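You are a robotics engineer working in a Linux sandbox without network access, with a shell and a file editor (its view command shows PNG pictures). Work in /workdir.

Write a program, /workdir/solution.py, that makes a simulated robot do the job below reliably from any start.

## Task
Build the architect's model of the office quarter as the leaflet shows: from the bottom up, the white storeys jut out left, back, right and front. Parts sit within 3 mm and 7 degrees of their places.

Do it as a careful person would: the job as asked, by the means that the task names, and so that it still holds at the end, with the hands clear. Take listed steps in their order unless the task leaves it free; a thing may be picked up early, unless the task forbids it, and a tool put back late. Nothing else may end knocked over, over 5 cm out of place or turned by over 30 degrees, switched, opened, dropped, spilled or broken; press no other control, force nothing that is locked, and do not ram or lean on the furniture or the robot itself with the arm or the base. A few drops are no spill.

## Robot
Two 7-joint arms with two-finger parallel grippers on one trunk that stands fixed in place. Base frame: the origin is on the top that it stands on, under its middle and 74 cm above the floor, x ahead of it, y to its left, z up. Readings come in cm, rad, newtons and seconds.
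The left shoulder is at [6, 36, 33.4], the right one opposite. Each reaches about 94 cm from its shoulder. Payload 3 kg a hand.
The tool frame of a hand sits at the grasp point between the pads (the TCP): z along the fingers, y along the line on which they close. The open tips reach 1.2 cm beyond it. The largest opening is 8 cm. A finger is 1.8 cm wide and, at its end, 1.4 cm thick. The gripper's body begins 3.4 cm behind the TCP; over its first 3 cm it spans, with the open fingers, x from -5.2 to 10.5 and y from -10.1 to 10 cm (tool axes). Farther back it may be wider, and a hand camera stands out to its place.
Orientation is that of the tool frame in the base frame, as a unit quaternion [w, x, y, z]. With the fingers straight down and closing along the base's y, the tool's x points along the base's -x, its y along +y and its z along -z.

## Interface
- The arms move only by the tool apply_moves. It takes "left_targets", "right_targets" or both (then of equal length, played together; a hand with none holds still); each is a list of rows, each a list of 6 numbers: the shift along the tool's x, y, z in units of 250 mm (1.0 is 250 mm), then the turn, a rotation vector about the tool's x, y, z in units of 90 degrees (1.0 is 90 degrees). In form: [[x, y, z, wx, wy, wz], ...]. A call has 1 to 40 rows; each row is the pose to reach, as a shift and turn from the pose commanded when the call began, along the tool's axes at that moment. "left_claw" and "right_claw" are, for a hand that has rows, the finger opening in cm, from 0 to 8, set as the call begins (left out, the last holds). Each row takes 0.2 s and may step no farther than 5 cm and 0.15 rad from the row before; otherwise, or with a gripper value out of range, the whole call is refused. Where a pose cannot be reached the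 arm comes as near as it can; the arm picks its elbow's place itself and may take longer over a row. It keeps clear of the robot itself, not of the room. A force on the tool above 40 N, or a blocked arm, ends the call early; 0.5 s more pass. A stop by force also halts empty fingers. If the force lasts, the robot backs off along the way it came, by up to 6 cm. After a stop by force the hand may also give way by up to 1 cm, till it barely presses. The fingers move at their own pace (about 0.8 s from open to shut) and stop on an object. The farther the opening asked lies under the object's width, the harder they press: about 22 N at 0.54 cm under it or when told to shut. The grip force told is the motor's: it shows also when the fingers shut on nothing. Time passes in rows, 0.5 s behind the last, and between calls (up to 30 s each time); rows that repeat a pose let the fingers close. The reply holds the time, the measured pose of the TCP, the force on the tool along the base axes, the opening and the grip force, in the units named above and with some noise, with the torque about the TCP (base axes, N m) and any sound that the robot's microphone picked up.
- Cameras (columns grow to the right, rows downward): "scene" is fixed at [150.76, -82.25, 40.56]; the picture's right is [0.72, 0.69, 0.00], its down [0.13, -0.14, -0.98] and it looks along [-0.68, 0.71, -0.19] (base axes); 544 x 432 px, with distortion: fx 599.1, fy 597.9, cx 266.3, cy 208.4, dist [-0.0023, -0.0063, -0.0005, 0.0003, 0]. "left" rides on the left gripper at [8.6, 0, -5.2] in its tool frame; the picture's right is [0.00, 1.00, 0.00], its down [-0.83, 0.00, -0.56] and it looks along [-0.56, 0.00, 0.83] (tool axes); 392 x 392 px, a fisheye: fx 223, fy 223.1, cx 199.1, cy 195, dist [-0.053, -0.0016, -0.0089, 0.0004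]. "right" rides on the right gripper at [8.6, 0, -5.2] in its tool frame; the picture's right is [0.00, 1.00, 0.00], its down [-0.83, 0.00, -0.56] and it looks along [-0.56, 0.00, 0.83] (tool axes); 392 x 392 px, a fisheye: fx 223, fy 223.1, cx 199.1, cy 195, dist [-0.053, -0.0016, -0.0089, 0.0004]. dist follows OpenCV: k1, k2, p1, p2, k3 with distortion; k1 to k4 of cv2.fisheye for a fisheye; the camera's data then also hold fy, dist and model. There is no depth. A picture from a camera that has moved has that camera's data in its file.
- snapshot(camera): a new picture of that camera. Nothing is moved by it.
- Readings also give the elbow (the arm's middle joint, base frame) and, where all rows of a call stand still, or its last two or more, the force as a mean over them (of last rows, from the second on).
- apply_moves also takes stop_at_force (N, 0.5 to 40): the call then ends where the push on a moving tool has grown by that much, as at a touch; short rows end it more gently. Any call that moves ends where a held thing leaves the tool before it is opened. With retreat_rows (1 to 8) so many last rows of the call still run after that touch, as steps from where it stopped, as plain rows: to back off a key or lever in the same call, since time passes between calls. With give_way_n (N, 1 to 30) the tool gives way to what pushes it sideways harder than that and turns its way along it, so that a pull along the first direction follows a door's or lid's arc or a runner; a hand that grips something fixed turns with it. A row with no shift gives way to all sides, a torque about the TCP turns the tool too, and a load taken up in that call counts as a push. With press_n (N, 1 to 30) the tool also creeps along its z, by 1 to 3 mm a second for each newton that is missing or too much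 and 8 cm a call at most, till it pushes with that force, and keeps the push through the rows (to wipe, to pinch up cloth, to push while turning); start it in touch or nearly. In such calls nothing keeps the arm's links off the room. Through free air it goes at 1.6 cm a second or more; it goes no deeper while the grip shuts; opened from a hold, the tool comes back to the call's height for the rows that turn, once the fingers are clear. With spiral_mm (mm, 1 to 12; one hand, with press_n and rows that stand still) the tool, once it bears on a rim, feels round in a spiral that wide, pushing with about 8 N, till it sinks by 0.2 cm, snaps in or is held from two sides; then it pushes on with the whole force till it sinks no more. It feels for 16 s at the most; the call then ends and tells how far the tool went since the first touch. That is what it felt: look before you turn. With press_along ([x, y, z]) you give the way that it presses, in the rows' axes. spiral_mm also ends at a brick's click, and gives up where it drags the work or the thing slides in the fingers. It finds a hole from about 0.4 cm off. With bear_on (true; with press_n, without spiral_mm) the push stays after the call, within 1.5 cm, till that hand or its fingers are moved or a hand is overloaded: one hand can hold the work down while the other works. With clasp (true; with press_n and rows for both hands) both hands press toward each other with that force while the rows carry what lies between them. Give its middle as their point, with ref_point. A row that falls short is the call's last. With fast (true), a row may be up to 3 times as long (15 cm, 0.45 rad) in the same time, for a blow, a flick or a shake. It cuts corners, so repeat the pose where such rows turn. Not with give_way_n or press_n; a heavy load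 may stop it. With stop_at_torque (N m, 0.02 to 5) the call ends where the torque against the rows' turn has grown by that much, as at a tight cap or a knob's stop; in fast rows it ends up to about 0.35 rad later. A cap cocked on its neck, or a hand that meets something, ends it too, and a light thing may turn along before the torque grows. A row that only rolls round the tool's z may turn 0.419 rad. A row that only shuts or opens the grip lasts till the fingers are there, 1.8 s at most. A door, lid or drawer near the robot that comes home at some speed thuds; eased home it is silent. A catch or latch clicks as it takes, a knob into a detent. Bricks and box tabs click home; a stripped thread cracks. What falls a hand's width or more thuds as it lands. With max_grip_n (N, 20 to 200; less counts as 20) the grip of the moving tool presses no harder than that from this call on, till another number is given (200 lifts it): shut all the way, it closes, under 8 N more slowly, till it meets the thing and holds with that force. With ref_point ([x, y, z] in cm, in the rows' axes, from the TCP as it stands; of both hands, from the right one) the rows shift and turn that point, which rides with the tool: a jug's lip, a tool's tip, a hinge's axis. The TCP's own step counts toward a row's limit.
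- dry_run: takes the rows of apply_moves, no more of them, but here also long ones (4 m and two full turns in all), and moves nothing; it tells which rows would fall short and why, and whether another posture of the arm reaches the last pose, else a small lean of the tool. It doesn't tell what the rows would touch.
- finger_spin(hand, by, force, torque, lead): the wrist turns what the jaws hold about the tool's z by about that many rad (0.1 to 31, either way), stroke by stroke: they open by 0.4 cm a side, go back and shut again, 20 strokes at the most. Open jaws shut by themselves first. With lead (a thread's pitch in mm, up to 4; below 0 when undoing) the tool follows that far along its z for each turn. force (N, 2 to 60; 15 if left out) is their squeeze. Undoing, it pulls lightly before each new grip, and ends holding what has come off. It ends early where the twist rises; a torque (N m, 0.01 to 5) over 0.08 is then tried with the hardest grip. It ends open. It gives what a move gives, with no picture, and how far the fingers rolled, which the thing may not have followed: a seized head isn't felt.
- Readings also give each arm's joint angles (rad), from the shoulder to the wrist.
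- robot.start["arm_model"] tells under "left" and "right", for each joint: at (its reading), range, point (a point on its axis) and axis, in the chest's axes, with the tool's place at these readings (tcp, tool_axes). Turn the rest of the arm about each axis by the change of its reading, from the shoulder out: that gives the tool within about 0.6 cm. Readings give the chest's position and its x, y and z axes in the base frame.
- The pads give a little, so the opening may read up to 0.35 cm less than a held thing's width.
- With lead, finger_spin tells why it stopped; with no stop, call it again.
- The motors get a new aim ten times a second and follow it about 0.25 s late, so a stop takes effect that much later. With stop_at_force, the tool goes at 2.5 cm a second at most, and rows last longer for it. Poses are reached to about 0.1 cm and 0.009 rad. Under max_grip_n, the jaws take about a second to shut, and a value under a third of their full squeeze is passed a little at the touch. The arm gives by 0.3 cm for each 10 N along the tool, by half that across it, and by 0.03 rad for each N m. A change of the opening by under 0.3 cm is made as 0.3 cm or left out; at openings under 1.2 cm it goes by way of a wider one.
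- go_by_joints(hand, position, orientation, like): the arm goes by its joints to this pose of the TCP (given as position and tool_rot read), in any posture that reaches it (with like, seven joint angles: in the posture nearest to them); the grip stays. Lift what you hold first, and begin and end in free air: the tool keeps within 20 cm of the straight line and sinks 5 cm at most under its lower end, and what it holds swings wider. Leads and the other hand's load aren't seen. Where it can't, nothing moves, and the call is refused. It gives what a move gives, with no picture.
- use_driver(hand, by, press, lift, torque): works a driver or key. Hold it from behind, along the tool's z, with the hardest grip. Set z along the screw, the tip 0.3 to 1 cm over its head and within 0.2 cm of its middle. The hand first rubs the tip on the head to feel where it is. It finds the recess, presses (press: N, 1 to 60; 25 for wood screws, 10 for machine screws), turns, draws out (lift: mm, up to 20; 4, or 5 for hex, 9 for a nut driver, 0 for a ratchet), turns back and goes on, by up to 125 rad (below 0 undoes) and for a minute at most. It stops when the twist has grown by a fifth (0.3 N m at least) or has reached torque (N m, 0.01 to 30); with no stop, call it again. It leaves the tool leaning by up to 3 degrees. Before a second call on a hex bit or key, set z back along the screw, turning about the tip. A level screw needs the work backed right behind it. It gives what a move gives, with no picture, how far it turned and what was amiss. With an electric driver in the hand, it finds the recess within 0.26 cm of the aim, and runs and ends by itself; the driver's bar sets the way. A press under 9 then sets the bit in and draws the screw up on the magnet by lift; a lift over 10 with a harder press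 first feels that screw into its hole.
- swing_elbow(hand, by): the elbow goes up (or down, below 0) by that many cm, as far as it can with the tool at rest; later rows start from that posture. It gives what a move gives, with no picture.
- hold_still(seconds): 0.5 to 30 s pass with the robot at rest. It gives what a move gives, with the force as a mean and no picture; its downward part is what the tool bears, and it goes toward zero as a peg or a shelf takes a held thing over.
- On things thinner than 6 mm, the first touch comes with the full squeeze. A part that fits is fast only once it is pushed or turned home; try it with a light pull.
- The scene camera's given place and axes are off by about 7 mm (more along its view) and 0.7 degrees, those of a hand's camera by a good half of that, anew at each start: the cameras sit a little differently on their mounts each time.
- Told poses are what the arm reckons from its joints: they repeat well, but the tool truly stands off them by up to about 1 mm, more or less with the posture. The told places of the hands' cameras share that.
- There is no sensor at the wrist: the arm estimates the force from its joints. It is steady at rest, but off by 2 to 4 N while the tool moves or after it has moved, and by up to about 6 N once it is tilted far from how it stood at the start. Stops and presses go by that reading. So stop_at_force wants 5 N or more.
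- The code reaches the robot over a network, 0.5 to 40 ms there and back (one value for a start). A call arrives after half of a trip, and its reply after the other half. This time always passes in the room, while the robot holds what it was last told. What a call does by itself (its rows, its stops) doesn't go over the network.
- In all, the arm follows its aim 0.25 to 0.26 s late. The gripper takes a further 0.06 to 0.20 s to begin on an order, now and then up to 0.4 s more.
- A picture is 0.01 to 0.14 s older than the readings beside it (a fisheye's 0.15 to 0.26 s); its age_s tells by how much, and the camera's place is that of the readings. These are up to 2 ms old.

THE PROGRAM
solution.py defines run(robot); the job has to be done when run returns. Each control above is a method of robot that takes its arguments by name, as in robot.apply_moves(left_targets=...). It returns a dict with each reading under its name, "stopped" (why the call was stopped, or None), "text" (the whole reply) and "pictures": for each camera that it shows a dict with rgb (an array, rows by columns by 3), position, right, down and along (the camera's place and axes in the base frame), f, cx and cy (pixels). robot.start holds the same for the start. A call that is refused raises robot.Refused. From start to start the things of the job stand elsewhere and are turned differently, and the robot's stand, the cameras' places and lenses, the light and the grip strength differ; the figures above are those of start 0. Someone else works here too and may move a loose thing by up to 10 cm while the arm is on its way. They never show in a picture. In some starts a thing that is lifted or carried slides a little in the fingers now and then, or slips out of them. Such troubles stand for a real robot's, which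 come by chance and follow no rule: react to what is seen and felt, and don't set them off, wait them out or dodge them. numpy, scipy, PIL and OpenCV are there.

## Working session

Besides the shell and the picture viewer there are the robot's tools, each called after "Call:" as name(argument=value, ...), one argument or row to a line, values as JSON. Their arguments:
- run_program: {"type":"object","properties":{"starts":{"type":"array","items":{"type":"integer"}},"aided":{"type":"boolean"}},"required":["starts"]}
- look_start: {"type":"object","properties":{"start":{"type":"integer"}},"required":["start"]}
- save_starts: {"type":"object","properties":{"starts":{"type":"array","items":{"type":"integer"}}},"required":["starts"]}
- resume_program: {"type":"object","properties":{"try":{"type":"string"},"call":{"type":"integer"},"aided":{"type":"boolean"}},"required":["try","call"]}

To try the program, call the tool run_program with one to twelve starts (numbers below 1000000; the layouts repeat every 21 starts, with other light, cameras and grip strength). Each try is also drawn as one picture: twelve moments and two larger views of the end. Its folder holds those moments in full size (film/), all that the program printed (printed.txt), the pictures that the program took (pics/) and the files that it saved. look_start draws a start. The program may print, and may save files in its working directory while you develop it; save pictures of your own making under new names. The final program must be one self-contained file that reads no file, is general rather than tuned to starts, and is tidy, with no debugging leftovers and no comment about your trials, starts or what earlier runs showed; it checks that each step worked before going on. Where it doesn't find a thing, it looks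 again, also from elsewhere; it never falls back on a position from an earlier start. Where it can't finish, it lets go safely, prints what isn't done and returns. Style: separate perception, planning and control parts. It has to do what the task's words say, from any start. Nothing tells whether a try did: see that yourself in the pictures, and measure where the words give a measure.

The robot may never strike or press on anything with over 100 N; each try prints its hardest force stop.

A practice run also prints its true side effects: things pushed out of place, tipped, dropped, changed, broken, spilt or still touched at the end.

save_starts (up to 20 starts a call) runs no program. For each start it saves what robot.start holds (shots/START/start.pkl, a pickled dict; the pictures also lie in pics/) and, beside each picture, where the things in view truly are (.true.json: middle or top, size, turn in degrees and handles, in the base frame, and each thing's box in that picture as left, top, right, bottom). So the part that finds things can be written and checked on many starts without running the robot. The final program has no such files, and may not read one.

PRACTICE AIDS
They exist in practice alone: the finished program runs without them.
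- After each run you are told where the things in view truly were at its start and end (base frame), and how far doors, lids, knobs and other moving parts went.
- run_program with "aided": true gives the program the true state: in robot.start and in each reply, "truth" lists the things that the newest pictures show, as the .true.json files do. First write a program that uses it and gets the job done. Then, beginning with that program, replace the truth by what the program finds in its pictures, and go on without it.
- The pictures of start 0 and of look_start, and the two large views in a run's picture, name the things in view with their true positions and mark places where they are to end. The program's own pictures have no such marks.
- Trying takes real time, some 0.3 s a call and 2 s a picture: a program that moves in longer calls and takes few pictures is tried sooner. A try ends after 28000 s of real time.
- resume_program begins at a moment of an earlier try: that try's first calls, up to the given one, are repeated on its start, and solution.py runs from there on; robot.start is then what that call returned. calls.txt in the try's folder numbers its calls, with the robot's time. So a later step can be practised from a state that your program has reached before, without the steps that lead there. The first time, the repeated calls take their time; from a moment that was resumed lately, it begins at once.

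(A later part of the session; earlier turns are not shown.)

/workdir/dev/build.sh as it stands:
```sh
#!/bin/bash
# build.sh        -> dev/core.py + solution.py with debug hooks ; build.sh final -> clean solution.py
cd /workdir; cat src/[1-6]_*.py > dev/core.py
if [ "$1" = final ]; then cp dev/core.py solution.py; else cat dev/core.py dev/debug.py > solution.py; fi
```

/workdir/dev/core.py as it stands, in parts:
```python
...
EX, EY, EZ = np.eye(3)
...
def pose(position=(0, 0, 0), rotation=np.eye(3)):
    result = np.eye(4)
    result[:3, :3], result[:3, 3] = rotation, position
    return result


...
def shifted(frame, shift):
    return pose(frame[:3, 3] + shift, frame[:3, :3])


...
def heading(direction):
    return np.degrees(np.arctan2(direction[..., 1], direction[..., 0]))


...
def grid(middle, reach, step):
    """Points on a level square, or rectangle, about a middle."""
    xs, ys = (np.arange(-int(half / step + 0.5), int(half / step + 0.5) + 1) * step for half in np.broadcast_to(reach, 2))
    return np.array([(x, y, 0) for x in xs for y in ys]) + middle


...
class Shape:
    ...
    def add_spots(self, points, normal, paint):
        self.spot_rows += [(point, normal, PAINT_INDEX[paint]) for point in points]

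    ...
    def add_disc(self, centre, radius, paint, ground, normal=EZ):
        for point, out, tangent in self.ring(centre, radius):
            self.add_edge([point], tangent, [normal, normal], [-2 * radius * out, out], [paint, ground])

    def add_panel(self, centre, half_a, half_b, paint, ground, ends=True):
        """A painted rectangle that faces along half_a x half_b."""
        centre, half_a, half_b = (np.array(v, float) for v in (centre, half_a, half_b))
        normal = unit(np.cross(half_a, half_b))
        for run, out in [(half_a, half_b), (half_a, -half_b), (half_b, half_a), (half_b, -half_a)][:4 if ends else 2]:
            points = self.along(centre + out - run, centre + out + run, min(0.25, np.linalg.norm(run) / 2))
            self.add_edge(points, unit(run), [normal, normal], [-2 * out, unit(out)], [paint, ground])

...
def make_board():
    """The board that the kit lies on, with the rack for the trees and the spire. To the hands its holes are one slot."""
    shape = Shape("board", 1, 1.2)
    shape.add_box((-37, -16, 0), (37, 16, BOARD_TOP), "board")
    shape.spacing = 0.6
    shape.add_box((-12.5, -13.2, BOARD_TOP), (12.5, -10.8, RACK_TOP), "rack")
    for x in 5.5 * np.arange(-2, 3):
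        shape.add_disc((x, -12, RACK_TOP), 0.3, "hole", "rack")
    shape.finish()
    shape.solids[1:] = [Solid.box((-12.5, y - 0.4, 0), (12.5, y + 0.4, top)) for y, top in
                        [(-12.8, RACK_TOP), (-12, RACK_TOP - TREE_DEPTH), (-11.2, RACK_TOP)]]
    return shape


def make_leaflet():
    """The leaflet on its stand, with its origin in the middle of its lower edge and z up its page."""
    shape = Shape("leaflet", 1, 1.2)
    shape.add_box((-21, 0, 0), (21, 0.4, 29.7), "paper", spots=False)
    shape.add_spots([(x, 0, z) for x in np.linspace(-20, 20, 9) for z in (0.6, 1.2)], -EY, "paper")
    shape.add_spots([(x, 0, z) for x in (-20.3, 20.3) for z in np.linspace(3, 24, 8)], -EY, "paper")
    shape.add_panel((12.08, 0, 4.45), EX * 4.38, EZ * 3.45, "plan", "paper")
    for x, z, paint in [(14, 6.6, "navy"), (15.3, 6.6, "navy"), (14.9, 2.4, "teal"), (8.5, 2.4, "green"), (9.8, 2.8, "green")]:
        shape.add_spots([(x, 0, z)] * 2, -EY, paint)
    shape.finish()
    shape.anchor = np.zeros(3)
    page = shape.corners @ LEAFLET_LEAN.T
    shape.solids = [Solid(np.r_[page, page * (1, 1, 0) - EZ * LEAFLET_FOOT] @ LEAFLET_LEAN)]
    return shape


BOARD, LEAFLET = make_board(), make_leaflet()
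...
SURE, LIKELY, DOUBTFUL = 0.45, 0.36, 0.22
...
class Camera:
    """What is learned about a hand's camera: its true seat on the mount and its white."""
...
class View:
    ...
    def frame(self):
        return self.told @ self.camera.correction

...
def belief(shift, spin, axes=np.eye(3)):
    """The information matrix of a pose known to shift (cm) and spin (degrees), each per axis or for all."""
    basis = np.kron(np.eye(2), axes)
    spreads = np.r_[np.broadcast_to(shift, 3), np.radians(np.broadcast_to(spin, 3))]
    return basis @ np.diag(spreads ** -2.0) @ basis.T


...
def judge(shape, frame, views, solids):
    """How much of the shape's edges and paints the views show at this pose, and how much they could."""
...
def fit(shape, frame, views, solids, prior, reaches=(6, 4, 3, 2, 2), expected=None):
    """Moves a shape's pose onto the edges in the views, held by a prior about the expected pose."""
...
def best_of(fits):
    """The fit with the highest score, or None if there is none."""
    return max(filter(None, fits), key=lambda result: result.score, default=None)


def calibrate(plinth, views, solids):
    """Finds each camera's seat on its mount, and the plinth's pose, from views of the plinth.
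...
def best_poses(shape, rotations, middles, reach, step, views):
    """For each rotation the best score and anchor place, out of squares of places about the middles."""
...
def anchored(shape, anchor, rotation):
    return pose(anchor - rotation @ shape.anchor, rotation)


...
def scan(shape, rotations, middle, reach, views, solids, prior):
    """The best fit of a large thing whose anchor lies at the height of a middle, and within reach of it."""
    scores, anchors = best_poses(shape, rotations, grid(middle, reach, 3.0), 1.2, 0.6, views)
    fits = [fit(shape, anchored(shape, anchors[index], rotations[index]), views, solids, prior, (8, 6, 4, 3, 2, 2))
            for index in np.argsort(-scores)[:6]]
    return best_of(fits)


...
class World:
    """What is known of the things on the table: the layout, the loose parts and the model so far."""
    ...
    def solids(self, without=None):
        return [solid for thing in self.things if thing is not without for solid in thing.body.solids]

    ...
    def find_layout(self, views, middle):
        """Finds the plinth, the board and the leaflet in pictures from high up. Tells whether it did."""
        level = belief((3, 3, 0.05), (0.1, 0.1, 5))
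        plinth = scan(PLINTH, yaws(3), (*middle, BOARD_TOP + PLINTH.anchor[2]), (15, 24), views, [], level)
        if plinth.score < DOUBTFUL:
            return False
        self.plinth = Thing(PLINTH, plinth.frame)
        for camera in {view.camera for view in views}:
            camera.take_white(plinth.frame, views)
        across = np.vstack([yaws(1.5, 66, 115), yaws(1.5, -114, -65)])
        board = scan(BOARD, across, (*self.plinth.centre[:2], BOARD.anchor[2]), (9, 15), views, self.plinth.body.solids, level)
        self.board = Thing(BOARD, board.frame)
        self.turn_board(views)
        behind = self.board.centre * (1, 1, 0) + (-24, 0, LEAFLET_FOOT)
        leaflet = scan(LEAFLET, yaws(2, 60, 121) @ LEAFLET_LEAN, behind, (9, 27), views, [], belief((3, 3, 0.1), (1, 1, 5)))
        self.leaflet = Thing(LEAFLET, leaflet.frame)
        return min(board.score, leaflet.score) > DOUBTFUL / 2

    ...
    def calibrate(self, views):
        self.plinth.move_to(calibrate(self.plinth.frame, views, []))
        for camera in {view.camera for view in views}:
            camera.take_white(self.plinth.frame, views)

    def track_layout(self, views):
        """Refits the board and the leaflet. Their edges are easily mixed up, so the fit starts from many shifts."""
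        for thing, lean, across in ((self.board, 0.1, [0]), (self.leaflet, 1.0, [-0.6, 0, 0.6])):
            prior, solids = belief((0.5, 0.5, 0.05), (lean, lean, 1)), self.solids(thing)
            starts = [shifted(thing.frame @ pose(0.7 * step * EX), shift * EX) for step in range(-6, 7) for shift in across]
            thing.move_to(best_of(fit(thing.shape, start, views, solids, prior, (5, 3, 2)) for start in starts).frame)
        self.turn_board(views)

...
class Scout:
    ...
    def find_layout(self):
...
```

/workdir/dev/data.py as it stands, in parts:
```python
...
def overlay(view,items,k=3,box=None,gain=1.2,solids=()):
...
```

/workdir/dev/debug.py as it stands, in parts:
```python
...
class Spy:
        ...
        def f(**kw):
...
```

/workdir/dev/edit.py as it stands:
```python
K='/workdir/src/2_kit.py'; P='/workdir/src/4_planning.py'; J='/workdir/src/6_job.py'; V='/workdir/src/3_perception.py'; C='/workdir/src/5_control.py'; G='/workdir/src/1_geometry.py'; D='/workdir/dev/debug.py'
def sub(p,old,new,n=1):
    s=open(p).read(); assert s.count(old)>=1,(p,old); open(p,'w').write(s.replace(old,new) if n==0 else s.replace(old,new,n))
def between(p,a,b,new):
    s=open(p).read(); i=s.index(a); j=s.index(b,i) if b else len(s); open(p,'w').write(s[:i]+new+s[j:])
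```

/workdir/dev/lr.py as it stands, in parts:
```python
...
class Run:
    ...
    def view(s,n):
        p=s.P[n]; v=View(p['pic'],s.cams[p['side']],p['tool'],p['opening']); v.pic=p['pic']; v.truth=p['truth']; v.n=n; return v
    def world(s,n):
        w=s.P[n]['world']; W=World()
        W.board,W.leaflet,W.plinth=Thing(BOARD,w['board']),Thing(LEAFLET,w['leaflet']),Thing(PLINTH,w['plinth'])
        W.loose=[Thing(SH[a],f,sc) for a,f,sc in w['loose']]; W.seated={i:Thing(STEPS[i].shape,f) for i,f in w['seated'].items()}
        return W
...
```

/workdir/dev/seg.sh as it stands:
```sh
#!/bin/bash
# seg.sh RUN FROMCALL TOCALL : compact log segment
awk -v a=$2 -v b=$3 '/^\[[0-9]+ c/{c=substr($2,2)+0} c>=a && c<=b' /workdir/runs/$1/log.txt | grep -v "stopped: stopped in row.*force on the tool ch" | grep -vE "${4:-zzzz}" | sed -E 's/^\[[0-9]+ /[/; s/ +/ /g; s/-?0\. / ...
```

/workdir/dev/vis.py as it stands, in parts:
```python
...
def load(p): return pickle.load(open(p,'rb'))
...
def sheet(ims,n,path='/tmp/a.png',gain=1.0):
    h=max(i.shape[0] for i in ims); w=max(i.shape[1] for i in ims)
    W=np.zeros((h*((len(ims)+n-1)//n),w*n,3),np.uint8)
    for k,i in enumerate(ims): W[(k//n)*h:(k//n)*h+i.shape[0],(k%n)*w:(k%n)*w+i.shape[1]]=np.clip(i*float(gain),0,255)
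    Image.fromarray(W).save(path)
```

```bash
cd /workdir/dev; cp -r ../src /tmp/src_019; cat > /tmp/e.py <<'EOF'
from edit import *
sub(K, """    shape.add_spots([(x, 0, z) for x in np.linspace(-20, 20, 9) for z in (0.6, 1.2)], -EY, "paper")
    shape.add_spots([(x, 0, z) for x in (-20.3, 20.3) for z in np.linspace(3, 24, 8)], -EY, "paper")
    shape.add_panel((12.08, 0, 4.45), EX * 4.38, EZ * 3.45, "plan", "paper")
    for x, z, paint in [(14, 6.6, "navy"), (15.3, 6.6, "navy"), (14.9, 2.4, "teal"), (8.5, 2.4, "green"), (9.8, 2.8, "green")]:
        shape.add_spots([(x, 0, z)] * 2, -EY, paint)
""", """    shape.spacing = 0.6
    shape.add_panel((12.08, 0, 4.45), EX * 4.38, EZ * 3.45, "plan", "paper")
    shape.add_disc((14.9, 0, 2.4), 0.95, "teal", "plan", -EY)
    printed = {"paper": [(-10, 7), (2, 6), (6, 4), (18, 5)], "navy": [(14.5, 6.6)], "teal": [(14.7, 2.4), (15.1, 2.4), (-2.8, 3)],
               "lawn": [(9.2, 2.3), (13.6, 4.6), (15.7, 4.6), (-6.6, 3.6)], "green": [(8.5, 3.1), (8.5, 1.7), (10, 1.7)],
               "yellow": [(9.9, 5.7)], "slate": [(-1.8, 4.9)]}
    for paint, places in printed.items():
        shape.add_spots([(x, 0, z) for x, z in places], -EY, paint)
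""")
sub(V, """    scores, anchors = best_poses(shape, rotations, grid(middle, reach, 3.0), 1.2, 0.6, views)
    fits = [fit(shape, anchored(shape, anchors[index], rotations[index]), views, solids, prior, (8, 6, 4, 3, 2, 2))
            for index in np.argsort(-scores)[:6]]
    return best_of(fits)
""", """    rough = []
    for square in grid(middle, reach, 3.0):
        scores, anchors = best_poses(shape, rotations, [square], 1.2, 0.6, views)
        rough += [(scores[index], anchored(shape, anchors[index], rotations[index])) for index in np.argsort(-scores)[:2]]
    starts = [frame for _, frame in sorted(rough, key=lambda entry: -entry[0])[:20]]
    return best_of(fit(shape, start, views, solids, prior, (8, 6, 4, 3, 2, 2)) for start in starts)
""")
EOF
PYTHONPATH=. python3 /tmp/e.py; cd ..; bash dev/build.sh; cd dev; cat > t_lay.py <<'EOF'
from lr import *
import core,sys,time
from multiprocessing import Pool
np.set_printoptions(precision=1,suppress=True,linewidth=200)
def short(d,N=41):
    fs=sorted(glob.glob(d+'/v*.pkl'))
    if len(fs)<N: return None
    r=Run.__new__(Run); r.P=[pickle.load(open(f,'rb')) for f in fs[:N]]; r.cams={'left':Camera(),'right':Camera()}
    return r
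def one(d):
    r=short(d)
    if r is None: return ''
    ov=[r.view(n) for n,p in enumerate(r.P) if 'find_layout' in p['caller']]
    W=World(); seen=[]; bo=core.best_of
    def spy(fits):
        fits=list(fits); seen.append(fits); return bo(fits)
    core.best_of=spy; t=time.time(); W.find_layout(ov,(52.,10.)); core.best_of=bo
    out='%s L%2d %.0fs'%(d[-11:],int(d.split('start')[1])%21,time.time()-t)
    for fits in seen:
        b=bo(fits); w=bo([f for f in fits if np.linalg.norm(f.frame[:3,3]-b.frame[:3,3])>2])
        out+=' | %s %.0f %.2f/%.2f'%(b.frame[:2,3],heading(b.frame[:3,0]),b.score,w.score if w else 0)
    if len(sys.argv)>2:
        close=[r.view(n) for n,p in enumerate(r.P) if 'survey'==p['caller'][-2]]
        views=[r.view(n) for n,p in enumerate(r.P) if 'survey_views' in p['caller']]
        W.calibrate(ov+close); t=time.time(); W.track_layout(ov+views)
        for th in (W.board,W.leaflet): out+=' > %s %.0f %.2f'%(th.frame[:2,3],heading(th.frame[:3,0]),judge(th.shape,th.frame,ov+views,W.solids(th)).score)
        out+=' %.0fs'%(time.time()-t)
    return out
if __name__=='__main__':
    for o in Pool(2).imap(one,sorted(glob.glob('/workdir/runs/'+sys.argv[1]),key=lambda d:int(d.split('start')[1])%21)):
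        if o: print(o,flush=True)
EOF
time OMP_NUM_THREADS=1 timeout 560 python3 t_lay.py '01[5789]_*'
```

```text
019_start84 L 0 8s | [49.  12.9] 90 0.29/0.10 | [53.4 12.9] 90 0.35/0.30 | [33.8 20.9] 95 0.27/0.15
015_start21 L 0 7s | [48.8 12.4] 90 0.32/0.10 | [53.4 12.8] 90 0.27/0.24 | [33.8 20.3] 95 0.29/0.17
017_start42 L 0 6s | [49.3 13.1] 91 0.39/0.11 | [53.8 13.2] 91 0.38/0.32 | [33.6 21. ] 94 0.39/0.16
018_start64 L 1 9s | [48.7 13.2] 90 0.45/0.16 | [53.2 13.2] 90 0.30/0.25 | [32.1 19.5] 87 0.32/0.17
018_start65 L 2 6s | [48.4 12.9] 91 0.49/0.19 | [52.9 13.1] 91 0.39/0.32 | [29.9  4.4] 97 0.36/0.18
019_start86 L 2 6s | [49.1 12.9] 91 0.38/0.13 | [53.5 13.1] 91 0.32/0.26 | [31.3  4.4] 97 0.29/0.12
019_start87 L 3 6s | [49.2 12.6] 90 0.40/0.16 | [53.7 12.3] 90 0.34/0.31 | [32.2  2.3] 90 0.35/0.15
017_start45 L 3 6s | [49.8 12.1] 90 0.24/0.12 | [54.  12.9] 90 0.30/0.26 | [33.2  1.6] 91 0.25/0.15
015_start25 L 4 6s | [47.5 15.9] 89 0.40/0.13 | [51.9 16.3] 89 0.28/0.25 | [31.2  3.7] 92 0.42/0.16
017_start46 L 4 5s | [48.  16.2] 89 0.59/0.18 | [52.5 16.1] 89 0.43/0.36 | [31.4  3.7] 91 0.48/0.17
019_start89 L 5 6s | [47.7 11.8] 89 0.36/0.14 | [52.6 11.7] 89 0.33/0.28 | [31.2  8.6] 90 0.26/0.12
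018_start69 L 6 6s | [49.3 12.2] 90 0.29/0.11 | [53.3 12.7] 91 0.31/0.24 | [29.6  4.3] 83 0.32/0.13
015_start27 L 6 6s | [49.2 12.7] 90 0.35/0.12 | [53.8 12.7] 90 0.29/0.22 | [29.9  4.4] 83 0.25/0.11
019_start91 L 7 6s | [49.4 12.9] 90 0.36/0.16 | [53.2 12.7] 90 0.32/0.21 | [29.9  7.5] 91 0.39/0.18
017_start49 L 7 6s | [48.6 13. ] 90 0.28/0.10 | [53.3 12.6] 91 0.21/0.17 | [29.8  7.3] 91 0.28/0.19
015_start28 L 7 6s | [49.2 12.1] 90 0.37/0.13 | [53.8 12. ] 90 0.35/0.27 | [29.5  6.8] 90 0.36/0.15
018_start70 L 7 7s | [48.5 13.2] 90 0.37/0.10 | [53.1 12.5] 90 0.26/0.21 | [29.   7.7] 91 0.34/0.15
017_start50 L 8 6s | [45.1 18.9] 90 0.30/0.11 | [49.6 19. ] 90 0.27/0.22 | [30.9  6.7] 87 0.24/0.12
019_start92 L 8 6s | [44.2 18.6] 91 0.42/0.15 | [48.7 18.7] 91 0.29/0.26 | [30.1  6.5] 89 0.44/0.17
015_start29 L 8 6s | [44.4 18.4] 91 0.42/0.14 | [48.9 18.6] 91 0.33/0.30 | [30.2  6.3] 88 0.33/0.16
015_start30 L 9 6s | [49.1  8.1] 88 0.32/0.12 | [53.5  8. ] 88 0.28/0.24 | [34.   7.1] 90 0.30/0.15
019_start93 L 9 6s | [48.9  8. ] 88 0.41/0.12 | [53.4  7.9] 88 0.34/0.28 | [33.3  7.5] 90 0.42/0.19
017_start51 L 9 6s | [48.7  8.5] 88 0.32/0.11 | [53.3  8.4] 88 0.29/0.25 | [33.3  7.3] 90 0.27/0.16
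018_start73 L10 6s | [47.2  9.3] -3 0.37/0.13 | [53.6 12.9] 89 0.33/0.28 | [28.2  7.8] 86 0.33/0.15
015_start31 L10 6s | [48.1  9.3] -3 0.31/0.11 | [54.1 12.9] 90 0.25/0.20 | [29.3  7.3] 86 0.25/0.14
017_start52 L10 7s | [47.3  9.6] -3 0.28/0.12 | [53.  13.2] 90 0.24/0.21 | [29.   7.1] 85 0.30/0.14
017_start53 L11 6s | [49.2 13.2] 90 0.32/0.10 | [53.8 13.4] 90 0.25/0.22 | [34.7 11.1] 92 0.30/0.14
019_start95 L11 6s | [49.1 12.7] 90 0.44/0.15 | [53.7 12.6] 90 0.33/0.28 | [35.  10.7] 92 0.30/0.14
018_start75 L12 5s | [47.8 10.2] 90 0.32/0.11 | [52.2 10.1] 90 0.28/0.21 | [30.2  5.8] 94 0.29/0.16
018_start76 L13 5s | [49.6 13.4] 90 0.34/0.11 | [53.8 13. ] 89 0.28/0.23 | [33.   5.5] 88 0.34/0.18
015_start35 L14 5s | [49.1 12.3] 90 0.35/0.13 | [53.4 11.5] 90 0.27/0.25 | [30.4  7.1] 102 0.35/0.20
018_start77 L14 5s | [49.1 12.1] 90 0.47/0.21 | [53.6 12. ] 90 0.30/0.24 | [30.6  7.5] 102 0.41/0.18
017_start56 L14 5s | [48.7 11.7] 90 0.31/0.10 | [53.2 11.6] 90 0.27/0.24 | [31.  8.] 102 0.31/0.15
015_start36 L15 5s | [51.5  9.1] -91 0.42/0.15 | [53.4 10.2] 93 0.29/0.23 | [29.8  8.1] 93 0.33/0.18
017_start57 L15 5s | [51.1  8.9] -91 0.45/0.18 | [52.9 10.1] 93 0.25/0.20 | [29.8  7.8] 93 0.39/0.17
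019_start99 L15 5s | [51.   8.7] -91 0.43/0.16 | [52.9  9.7] 94 0.30/0.26 | [29.6  8.1] 93 0.28/0.16
015_start37 L16 5s | [48.3 15.2] 90 0.53/0.20 | [52.8 15.1] 90 0.34/0.28 | [30.2  5.7] 79 0.56/0.18
19_start100 L16 5s | [48.6 15.3] 90 0.41/0.17 | [52.2 15.4] 90 0.32/0.25 | [30.7  5.6] 79 0.30/0.13
017_start58 L16 5s | [48.4 15.7] 90 0.31/0.11 | [52.8 15.7] 90 0.29/0.24 | [30.6  6. ] 79 0.30/0.14
018_start80 L17 5s | [49.4 12.4] 90 0.31/0.11 | [53.5 12.9] 90 0.32/0.25 | [34.4 11.6] 90 0.24/0.13
015_start38 L17 5s | [49.2 12.2] 89 0.39/0.15 | [53.6 12.2] 90 0.36/0.31 | [34.9 11.3] 90 0.38/0.15
017_start60 L18 5s | [48.8 12.7] 90 0.49/0.17 | [53.3 12.4] 90 0.32/0.30 | [32.5  1.6] 87 0.36/0.17
015_start39 L18 5s | [49.4 12.8] 90 0.32/0.09 | [53.8 12.9] 90 0.34/0.31 | [33.3  1.8] 86 0.33/0.19
018_start82 L19 5s | [48.7 12.4] 90 0.40/0.13 | [53.3 12.4] 90 0.32/0.28 | [32.6 13.9] 91 0.34/0.15
018_start83 L20 5s | [49.1  8.8] 88 0.47/0.19 | [53.6  8.8] 88 0.39/0.32 | [31.2  6.7] 85 0.36/0.15
real	2m13.857s
user	4m23.684s
sys	0m0.487s
```

```bash
cd /workdir/dev; cat > /tmp/e.py <<'EOF'
from edit import *
sub(V, """        if plinth.score < DOUBTFUL:
            return False
        self.plinth = Thing""", """        if plinth.score < 0.75 * DOUBTFUL:
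            return False
        self.plinth = Thing""")
sub(V, """        for thing, lean, across in ((self.board, 0.1, [0]), (self.leaflet, 1.0, [-0.6, 0, 0.6])):
            prior, solids = belief((0.5, 0.5, 0.05), (lean, lean, 1)), self.solids(thing)
            starts = [shifted(thing.frame @ pose(0.7 * step * EX), shift * EX) for step in range(-6, 7) for shift in across]
""", """        for thing, lean, steps, across in ((self.board, 0.1, 10, [-0.4, 0.4]), (self.leaflet, 1.0, 2, [-0.6, 0, 0.6])):
            prior, solids = belief((0.5, 0.5, 0.05), (lean, lean, 1)), self.solids(thing)
            starts = [shifted(thing.frame @ pose(0.7 * step * EX), shift * EX) for step in range(-steps, steps + 1) for shift in across]
""")
EOF
PYTHONPATH=. python3 /tmp/e.py; cd ..; bash dev/build.sh; cd dev; time OMP_NUM_THREADS=1 timeout 570 python3 t_lay.py '01[789]_*' full | sed 's/|.*|.*|[^>]*//'
```

```text
019_start84 L 0 6s > [53.5 12.8] 90 0.40 > [33.8 21. ] 94 0.48 8s
017_start42 L 0 5s > [53.5 12.8] 90 0.40 > [33.8 20.9] 94 0.53 9s
018_start64 L 1 5s > [53.5 12.7] 90 0.40 > [32.3 18.7] 87 0.48 8s
018_start65 L 2 5s > [53.2 13.3] 91 0.40 > [30.8  4.7] 97 0.58 8s
019_start86 L 2 5s > [53.3 13.3] 91 0.38 > [30.8  4.7] 97 0.47 8s
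019_start87 L 3 5s > [53.9 12.7] 90 0.40 > [32.5  2.4] 90 0.50 8s
017_start45 L 3 5s > [53.9 12.8] 90 0.39 > [32.5  2.4] 90 0.49 8s
017_start46 L 4 5s > [52. 16.] 89 0.39 > [30.9  3.6] 92 0.54 8s
019_start89 L 5 5s > [52.9 12.1] 89 0.37 > [31.4  9. ] 90 0.42 8s
018_start69 L 6 5s > [53.5 12.9] 90 0.38 > [29.9  4.5] 83 0.52 8s
019_start91 L 7 5s > [53.5 12.8] 90 0.41 > [29.5  7.4] 91 0.57 8s
017_start49 L 7 5s > [53.5 12.9] 90 0.37 > [29.5  7.5] 91 0.51 8s
018_start70 L 7 5s > [53.5 12.7] 90 0.40 > [29.4  7.4] 91 0.53 8s
017_start50 L 8 5s > [48.7 18.6] 91 0.38 > [29.9  6.5] 88 0.47 8s
019_start92 L 8 5s > [48.6 18.6] 91 0.40 > [29.9  6.5] 88 0.53 8s
019_start93 L 9 5s > [53.7  7.9] 88 0.39 > [33.7  7.7] 90 0.54 8s
017_start51 L 9 5s > [53.7  7.9] 88 0.37 > [33.7  7.7] 90 0.52 8s
018_start73 L10 5s > [53.7 12.9] 90 0.33 > [28.9  7.7] 86 0.54 8s
017_start52 L10 5s > [53.6 12.9] 90 0.38 > [28.9  7.7] 86 0.59 8s
017_start53 L11 5s > [53.5 12.8] 90 0.39 > [34.8 10.8] 93 0.51 8s
019_start95 L11 5s > [53.6 12.7] 90 0.38 > [34.8 10.8] 93 0.40 9s
018_start75 L12 6s > [53.  10.9] 90 0.40 > [30.4  5.7] 94 0.53 8s
018_start76 L13 6s > [53.5 12.8] 90 0.40 > [32.1  6.3] 88 0.58 9s
018_start77 L14 6s > [53.4 12. ] 90 0.37 > [30.3  7.6] 102 0.54 8s
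017_start56 L14 7s > [53.5 12. ] 90 0.36 > [30.4  7.5] 102 0.52 14s
017_start57 L15 6s > [53.3 10.2] 93 0.30 > [30.1  8.1] 93 0.52 12s
019_start99 L15 8s > [53.3 10.3] 93 0.32 > [30.1  8. ] 93 0.56 14s
19_start100 L16 9s > [52.8 15.4] 90 0.42 > [30.4  5.8] 79 0.48 14s
017_start58 L16 9s > [52.8 15.4] 90 0.38 > [30.3  5.8] 79 0.55 14s
018_start80 L17 9s > [53.5 12.8] 90 0.40 > [34.6 11.4] 90 0.44 15s
017_start60 L18 10s > [53.5 12.8] 90 0.36 > [32.7  1.8] 86 0.52 14s
018_start82 L19 8s > [53.5 12.7] 90 0.38 > [33.1 14.2] 91 0.51 9s
018_start83 L20 8s > [53.7  9. ] 89 0.40 > [31.6  6.8] 86 0.55 10s
real	4m31.218s
user	8m39.821s
sys	0m1.424s
```

```bash
cd /workdir/dev; cat > t_x.py <<'EOF'
from lr import *
ims=[]
for d in ('019_start99','018_start73'):
    r=Run(d); W=r.world(40)
    for n in (0,1):
        ims.append(overlay(r.view(n),[(LEAFLET,W.leaflet.frame),(BOARD,W.board.frame)],2,(0,0,392,290)))
vis.sheet(ims,2)
EOF
python3 t_x.py
```

```text
Traceback (most recent call last):
  File "/workdir/dev/t_x.py", line 6, in <module>
    ims.append(overlay(r.view(n),[(LEAFLET,W.leaflet.frame),(BOARD,W.board.frame)],2,(0,0,392,290)))
               ~~~~~~~^^^^^^^^^^^^^^^^^^^^^^^^^^^^^^^^^^^^^^^^^^^^^^^^^^^^^^^^^^^^^^^^^^^^^^^^^^^^^
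  File "/workdir/dev/data.py", line 23, in overlay
    x0,y0=(np.clip(c-r,0,392-2*r)*k).astype(int); im=im[y0:y0+2*r*k,x0:x0+2*r*k]
    ^^^^^
TypeError: cannot unpack non-iterable numpy.int64 object
```

View /tmp/a.png

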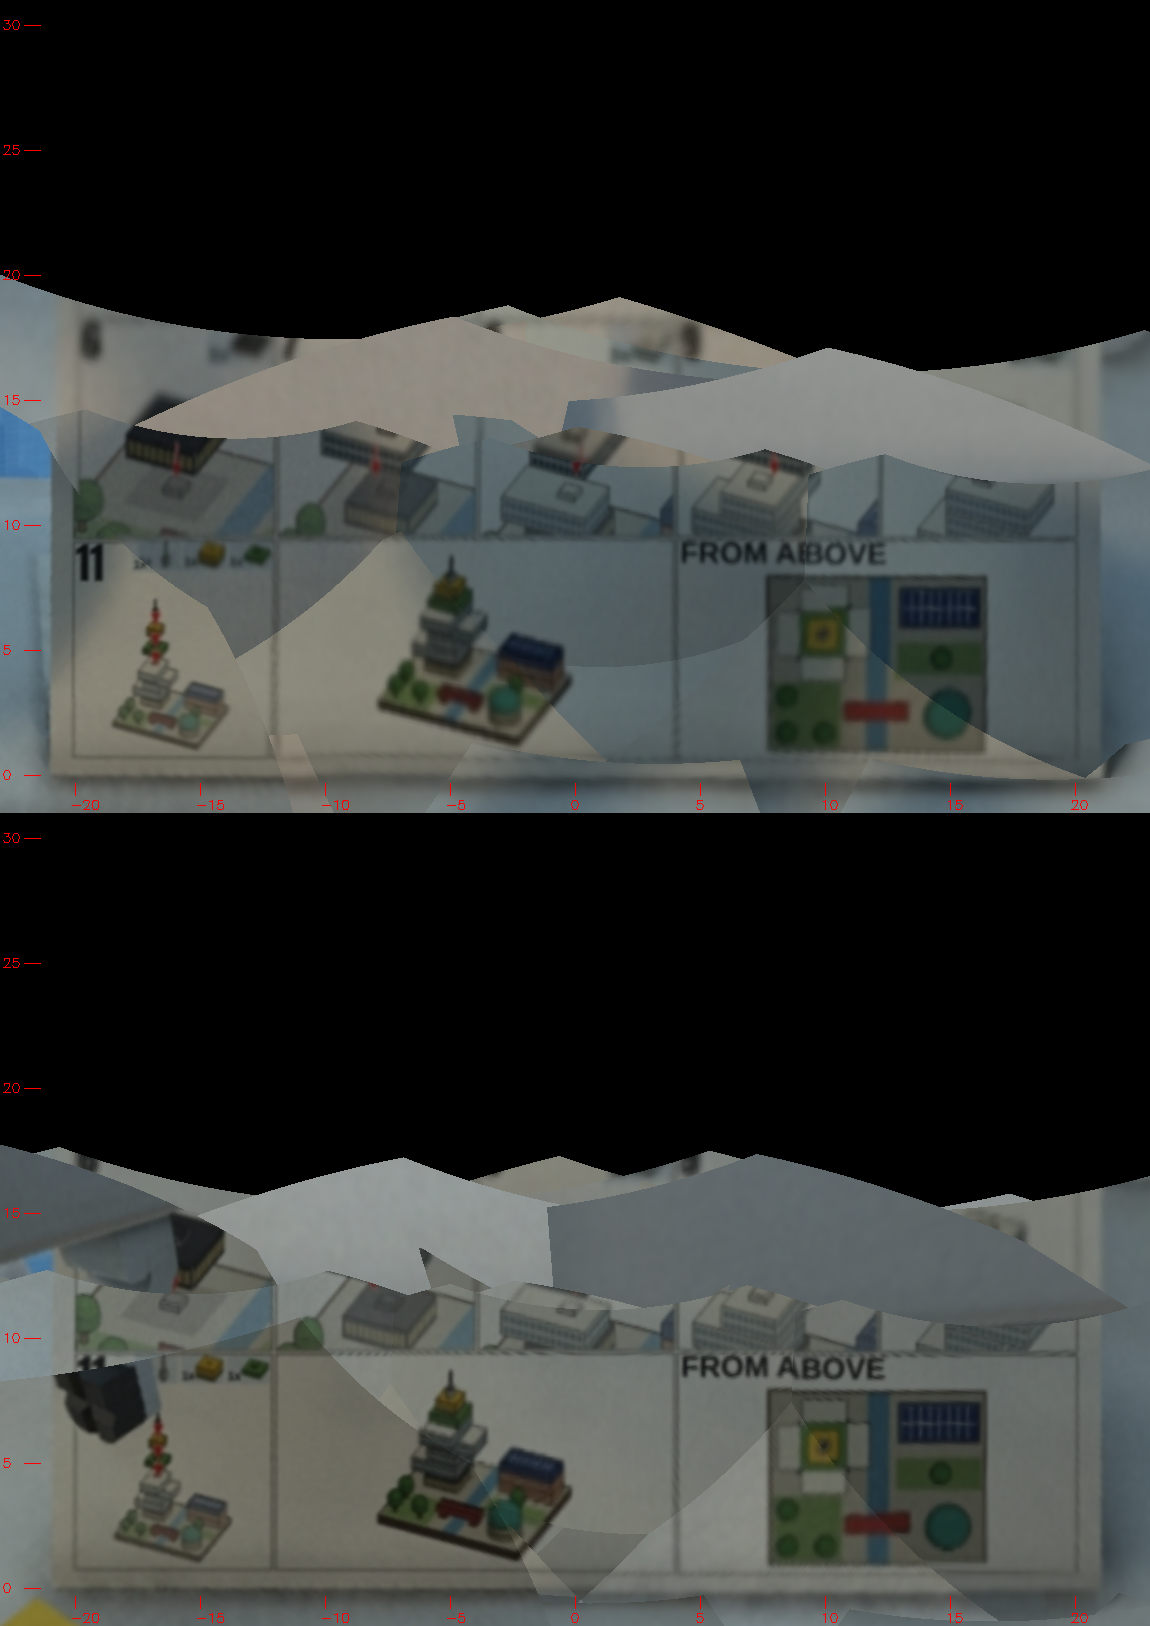

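```bash
cd /workdir/dev; sed -i 's/2,(0,0,392,290))/2,None)[:580]/' t_x.py; rm /tmp/a.png; python3 t_x.py
```

```text
(no output)
```

View /tmp/a.png

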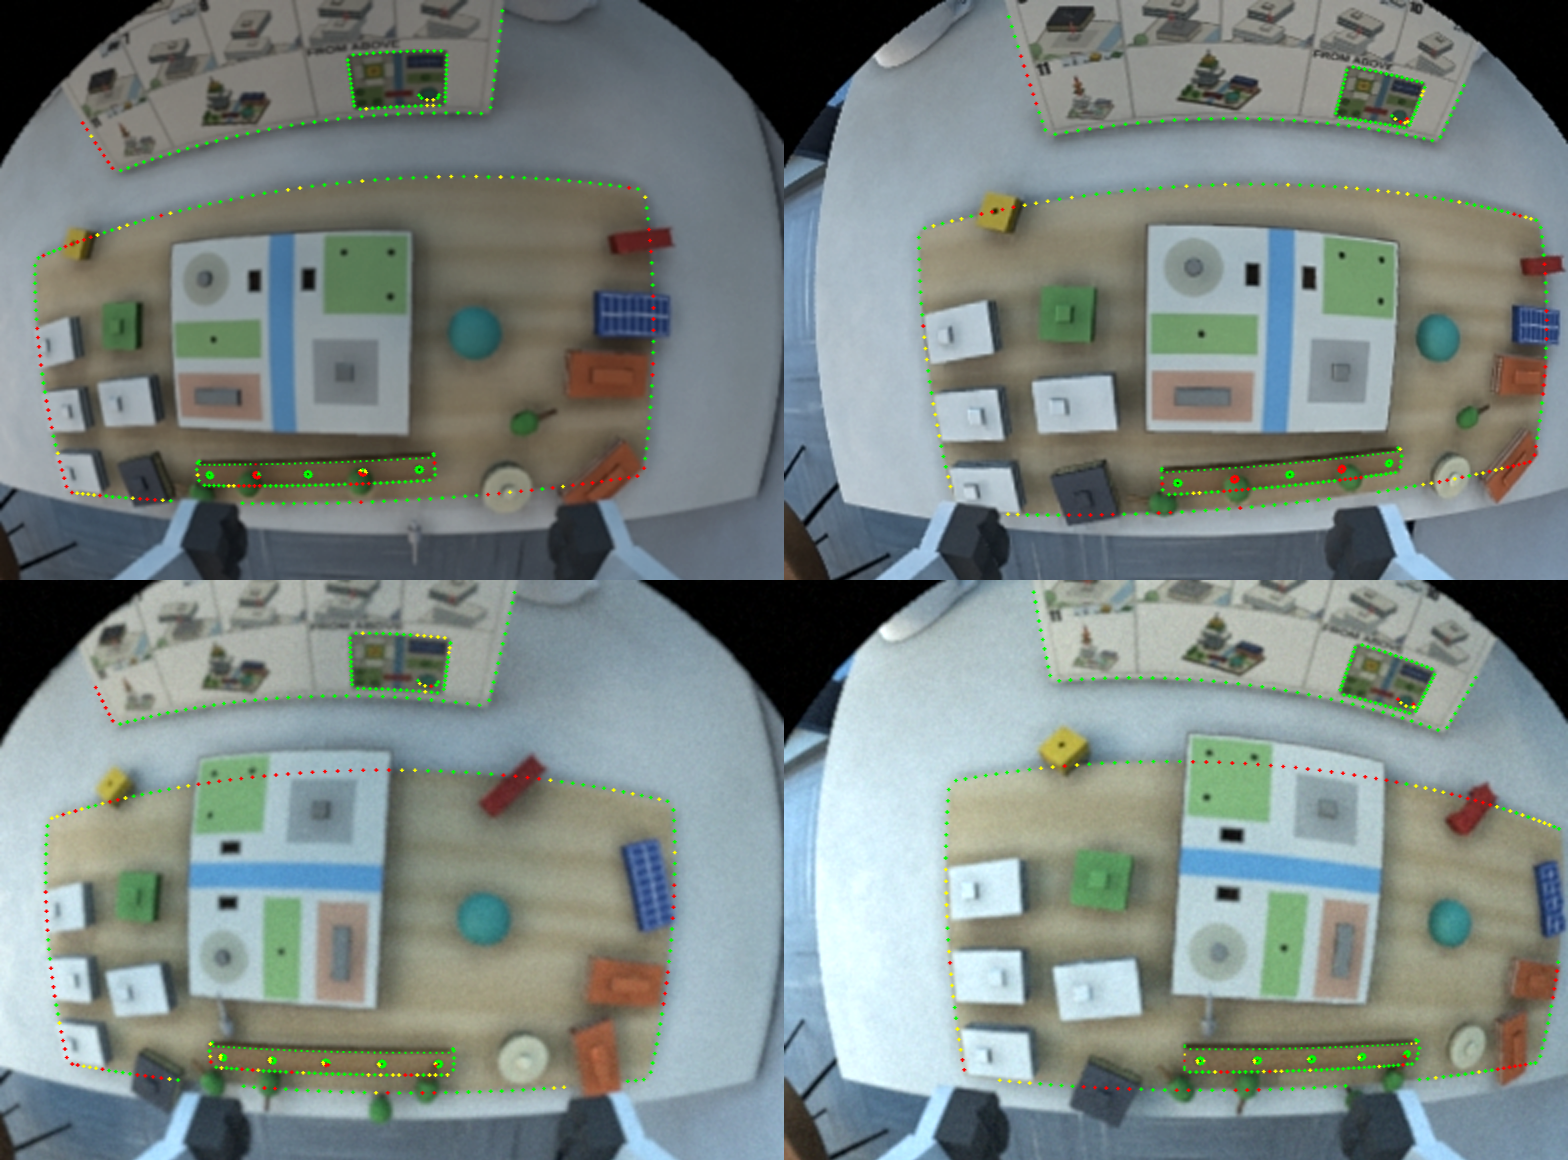

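```bash
cd /workdir; grep -n "TROUBLE" -B9 runs/019_start86/log.txt | cut -c1-200 | head -70; echo; grep "  plinth" runs/019_start92/log.txt | awk '{print $2,$3,$6,$8,$9,$10,$11,$15,$16}' | awk 'NR==1||(($5" "$6)!=p){print} {p=$5" "$6}' | cut -c1-60 | awk '{gsub(/\[/,"",$5); if (NR==1 || ($5-x)^2+($6-y)^2>0.01) {print; x=$5; y=$6}}'
```

```text
87-[947 c152 p59] ==== step 1 upper wing floor
88-[948 c152 p59] PLAN wing floor cost 3.1 seats True 1.3s
89-      pick left c1.5 tcp [69.11 50.74  2.42] lean 11 yaw 83 w4.4 o6.2 hold [0.   0.   1.73]
90-      drop left c1.6 tcp [42.69 19.86  6.5 ] lean 0 yaw -89 w4.4 o6.2 hold [0.   0.   1.73]
91-[970 c155 p60]   track wing floor score 0.49 (was 0.44) seen 104 moved [-0.04  0.01  0.01  0.06 -0.22 -0.1 ] truth d [-0.   -0.07 -0.04] tilt 11/11.1 dyaw -0.7
92-[971 c155 p60]   track tree score 0.38 (was 0.41) seen 47 moved [-0.01  0.01  0.01 -0.    0.04 -0.78] truth far
93-[985 c157 p60]   feel False left to go [-0.04  0.03 -0.04] F [0.5 2.  0.2] 
94-[994 c158 p60]   closed True 4.36 36.5
95-[1006 c159 p60]    stopped: stopped in row 7 (left hand): the held thing left the tool;  .. ow 7 (left hand): the held thing left the tool; the commanded pose is now the measured one
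96:[1006 c159 p60] TROUBLE the wing floor slipped out of the fingers [68.76 50.62  4.22]
--
101-[1082 c168 p64] ==== step 1 upper wing floor
102-[1083 c168 p64] PLAN wing floor cost 3.6 seats True 0.8s
103-      pick left c1.9 tcp [70.69 50.81  2.59] lean 13 yaw 90 w4.4 o6.2 hold [0.   0.   2.13]
104-      drop left c1.6 tcp [42.69 19.86  6.9 ] lean 0 yaw -89 w4.4 o6.2 hold [0.   0.   2.13]
105-[1102 c170 p65]   track tree score 0.45 (was 0.41) seen 44 moved [-0.02 -0.03  0.01  0.05  0.14  0.35] truth far
106-[1102 c170 p65]   track wing floor score 0.49 (was 0.49) seen 100 moved [-0.03 -0.03  0.    0.22 -0.06 -0.06] truth d [-0.02 -0.03  0.04] tilt 13/13.1 dyaw 0.2
107-[1119 c172 p65]   feel False left to go [0.03 0.02 0.03] F [ 0.5  0.3 -1.9] 
108-[1130 c173 p65]   closed True 4.32 38.3
109-[1138 c174 p65]    stopped: stopped in row 8 (left hand): the held thing left the tool;  .. ow 8 (left hand): the held thing left the tool; the commanded pose is now the measured one
110:[1138 c174 p65] TROUBLE the wing floor slipped out of the fingers [70.18 50.78  4.  ]
--
115-[1223 c183 p69] ==== step 1 upper wing floor
116-[1224 c183 p69] PLAN wing floor cost 3.0 seats True 0.9s
117-      pick left c1.4 tcp [72.74 51.69  1.34] lean 0 yaw 79 w4.4 o6.2 hold [-1.2   0.    1.33]
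118-      drop left c1.6 tcp [42.71 18.66  6.1 ] lean 0 yaw -89 w4.4 o6.2 hold [-1.2   0.    1.33]
119-[1240 c185 p70]   track tree score 0.40 (was 0.41) seen 47 moved [-0.09  0.01  0.01  0.23  0.27  0.26] truth far
120-[1240 c185 p70]   track wing floor score 0.52 (was 0.45) seen 90 moved [-0.07  0.03  0.01 -0.02 -0.12  0.06] truth d [-0.06  0.04 -0.03] tilt 0/0.1 dyaw -0.0
121-[1252 c187 p70]   feel False left to go [-0.03 -0.03 -0.05] F [0.5 2.3 0. ] 
122-[1258 c188 p70]   closed True 4.39 40.0
123-[1290 c190 p70]    stopped: stopped in row 16 (left hand): the held thing left the tool; .. w 16 (left hand): the held thing left the tool; the commanded pose is now the measured one
124:[1290 c190 p70] TROUBLE the wing floor slipped out of the fingers [56.18 35.13  8.7 ]
--
524-[4018 c536 p159] PLAN storey cost 1.2 seats True 1.4s
525-      pick left c0.7 tcp [57.13 -6.54  2.45] lean 0 yaw -89 w5.0 o6.8 hold [1.3  0.   1.53]
526-      drop left c0.5 tcp [44.04  7.13  8.81] lean 0 yaw 1 w5.0 o6.8 hold [1.3  0.   1.53]
527-[4033 c538 p159]   elbow right [-0.16 -0.27 -0.02  2.44  0.    0.96 -1.76]
528-[4043 c540 p160]   track roof garden score 0.44 (was 0.57) seen 61 moved [ 0.04  0.03 -0.01 -0.07 -0.02  0.12] truth d [ 0.02  0.03 -0.06] tilt 0/0.2 dyaw -0.1
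529-[4043 c540 p160]   track storey score 0.40 (was 0.50) seen 110 moved [ 0.01 -0.05  0.02  0.26 -0.19 -0.03] truth d [ 0.03 -0.09 -0.01] tilt 0/0.8 dyaw -0.1
530-[4053 c542 p160]   feel False left to go [-0.09 -0.03 -0.01] F [-0.4  1.7  0. ] 
531-[4062 c543 p160]   closed True 5.0 40.2
532-[4078 c545 p160]    stopped: stopped in row 5 (left hand): the held thing left the tool;  .. ow 5 (left hand): the held thing left the tool; the commanded pose is now the measured one
533:[4078 c545 p160] TROUBLE the storey slipped out of the fingers [56.69 -7.29  9.58]
--
677-[4912 c666 p193]   confirm tree 1 True [0.06 0.88]
678-[4912 c666 p193]   track tree score 0.50 (was 0.57) seen 82 moved [ 0.04  0.    0.   -0.51 -0.57  0.02] truth far
679-[4912 c666 p193]   confirm tree 2 True [0.03 0.31]
680-[4912 c666 p193]   track tree score 0.54 (was 0.45) seen 66 moved [ 0.02  0.02  0.   -0.37 -0.14  0.06] truth far
681-[4912 c666 p193]   confirm tree 3 True [0.05 1.22]
682-[4912 c666 p193]   track tree score 0.44 (was 0.45) seen 71 moved [ 0.05 -0.02 -0.01 -0.14 -0.49  0.02] truth d [ 0.09 -0.05 -0.03] tilt 0/1.1 dyaw 0.0
683-[4912 c666 p193]   confirm tree 4 True [0.07 1.09]
684-[4912 c666 p193]   track spire score 0.38 (was 0.44) seen 98 moved [ 0.12  0.1   0.02 -0.75  0.48 -0.19] truth d [ 0.05  0.04 -0.01] tilt 0/1.4 dyaw 0.0
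685-[4912 c666 p193]   confirm spire True [0.24 1.42]
686:[4912 c666 p193] TROUBLE the job ends None

c110 p44] 0.57 155 44.19 18.48 0.89] 90.9
c198 p66] 0.63 219 44.06 18.53 0.87] 91.0
c219 p71] 0.50 104 44.16 18.5 0.87] 90.8
c261 p81] 0.62 212 44.09 18.6 0.9 yaw 90.9
c269 p83] 0.56 139 44.3 18.52 0.89] 91.5
c276 p84] 0.57 213 44.61 18.09 0.88] 91.7
```

```bash
cd /workdir; bash dev/seg.sh 019_start92 252 282 "zzz" 190
```

```text
[c252 p79] feel False left to go [ 0.03 0.03 -0.02] F [-2.1 -2.4 1.7] 
[c253 p79] closed True 2.2 26.9
[c253 p79] release crown at [-32.72 -4.65 15.6 ] F [-1.1 1.1 2.7]
[c257 p79] elbow left [-0.31 -0.22 0.01 2.39 -0.01 0.97 -1.87]
[c259 p80] held tree score 0.40 moved(tool) [-0.01 0.01 0 ] [0.62 0.69 0.02] truth far
[c261 p81] held tree score 0.40 moved(tool) [0 0.01 0 ] [ 0.06 -0.7 0.05] truth far
[c261 p81] plinth True 0.62 seen 212 [44.09 18.6 0.9 ] lean 0.0 yaw 90.9
[c262 p81] feel False left to go [-0.02 0.02 0.01] F [ 1. -1.1 0.3] load [51.66 8.68 3.44] lean 0.2 yaw 45.7
[c263 p81] feel True left to go [-0.06 0.03 -1.19] F [-0.1 -0.5 0.7] load [51.7 8.67 2.49] lean 0.2 yaw 45.7
[c263 p81] lower 1.10 
[c264 p81] relieved (0.5,) F 0.2
[c265 p82] held tree score 0.27 moved(tool) [ 0.13 -0.01 0 ] [-0.87 -2.01 -0.02] truth far
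[c265 p82] plinth True 0.60 seen 177 [44.11 18.61 0.9 ] lean 0.0 yaw 90.9
[c266 p82] feel False left to go [ 0.02 0.01 -0.03] F [ 0.3 -0.2 1. ] load [51.66 8.74 3.02] lean 0.3 yaw 46.2
[c267 p82] feel True left to go [-0.01 0 -1.44] F [ 1.6 -1.3 0.4] load [51.69 8.74 2.73] lean 0.2 yaw 46.2
[c268 p82] lower -0.11 spiral
[c269 p83] plinth True 0.56 seen 139 [44.3 18.52 0.89] lean 0.0 yaw 91.5
[c269 p83] held tree score 0.35 moved(tool) [-0.02 0.01 -0.16] [ 0.66 0.3 -0.01] truth far
[c269 p83] held tree score 0.31 moved(tool) [-0.04 0 0 ] [ 0.04 1.01 -0.01] truth far
[c269 p83] crown off [0.21 0.05 0 ]
[c269 p83] stands_home True [-0.21 -0.05 0 ] 0.7
[c270 p83] relieved (0.12,) F 1.5
[c272 p83] release crown at [-10.18 -7.41 4.31] F [-1.2 0.6 1.1]
[c276 p84] plinth True 0.57 seen 213 [44.61 18.09 0.88] lean 0.0 yaw 91.7
[c276 p84] track tree score 0.59 (was 0.57) seen 29 moved [-0.27 0.14 0 -1.3 -0.38 0.07] truth far
[c276 p84] confirm tree 2 True [0.32 1.36]
[c276 p84] INSPECT tree 2
[c278 p84] elbow right [-0.17 -0.27 -0.01 2.44 -0.01 0.97 -1.75]
```

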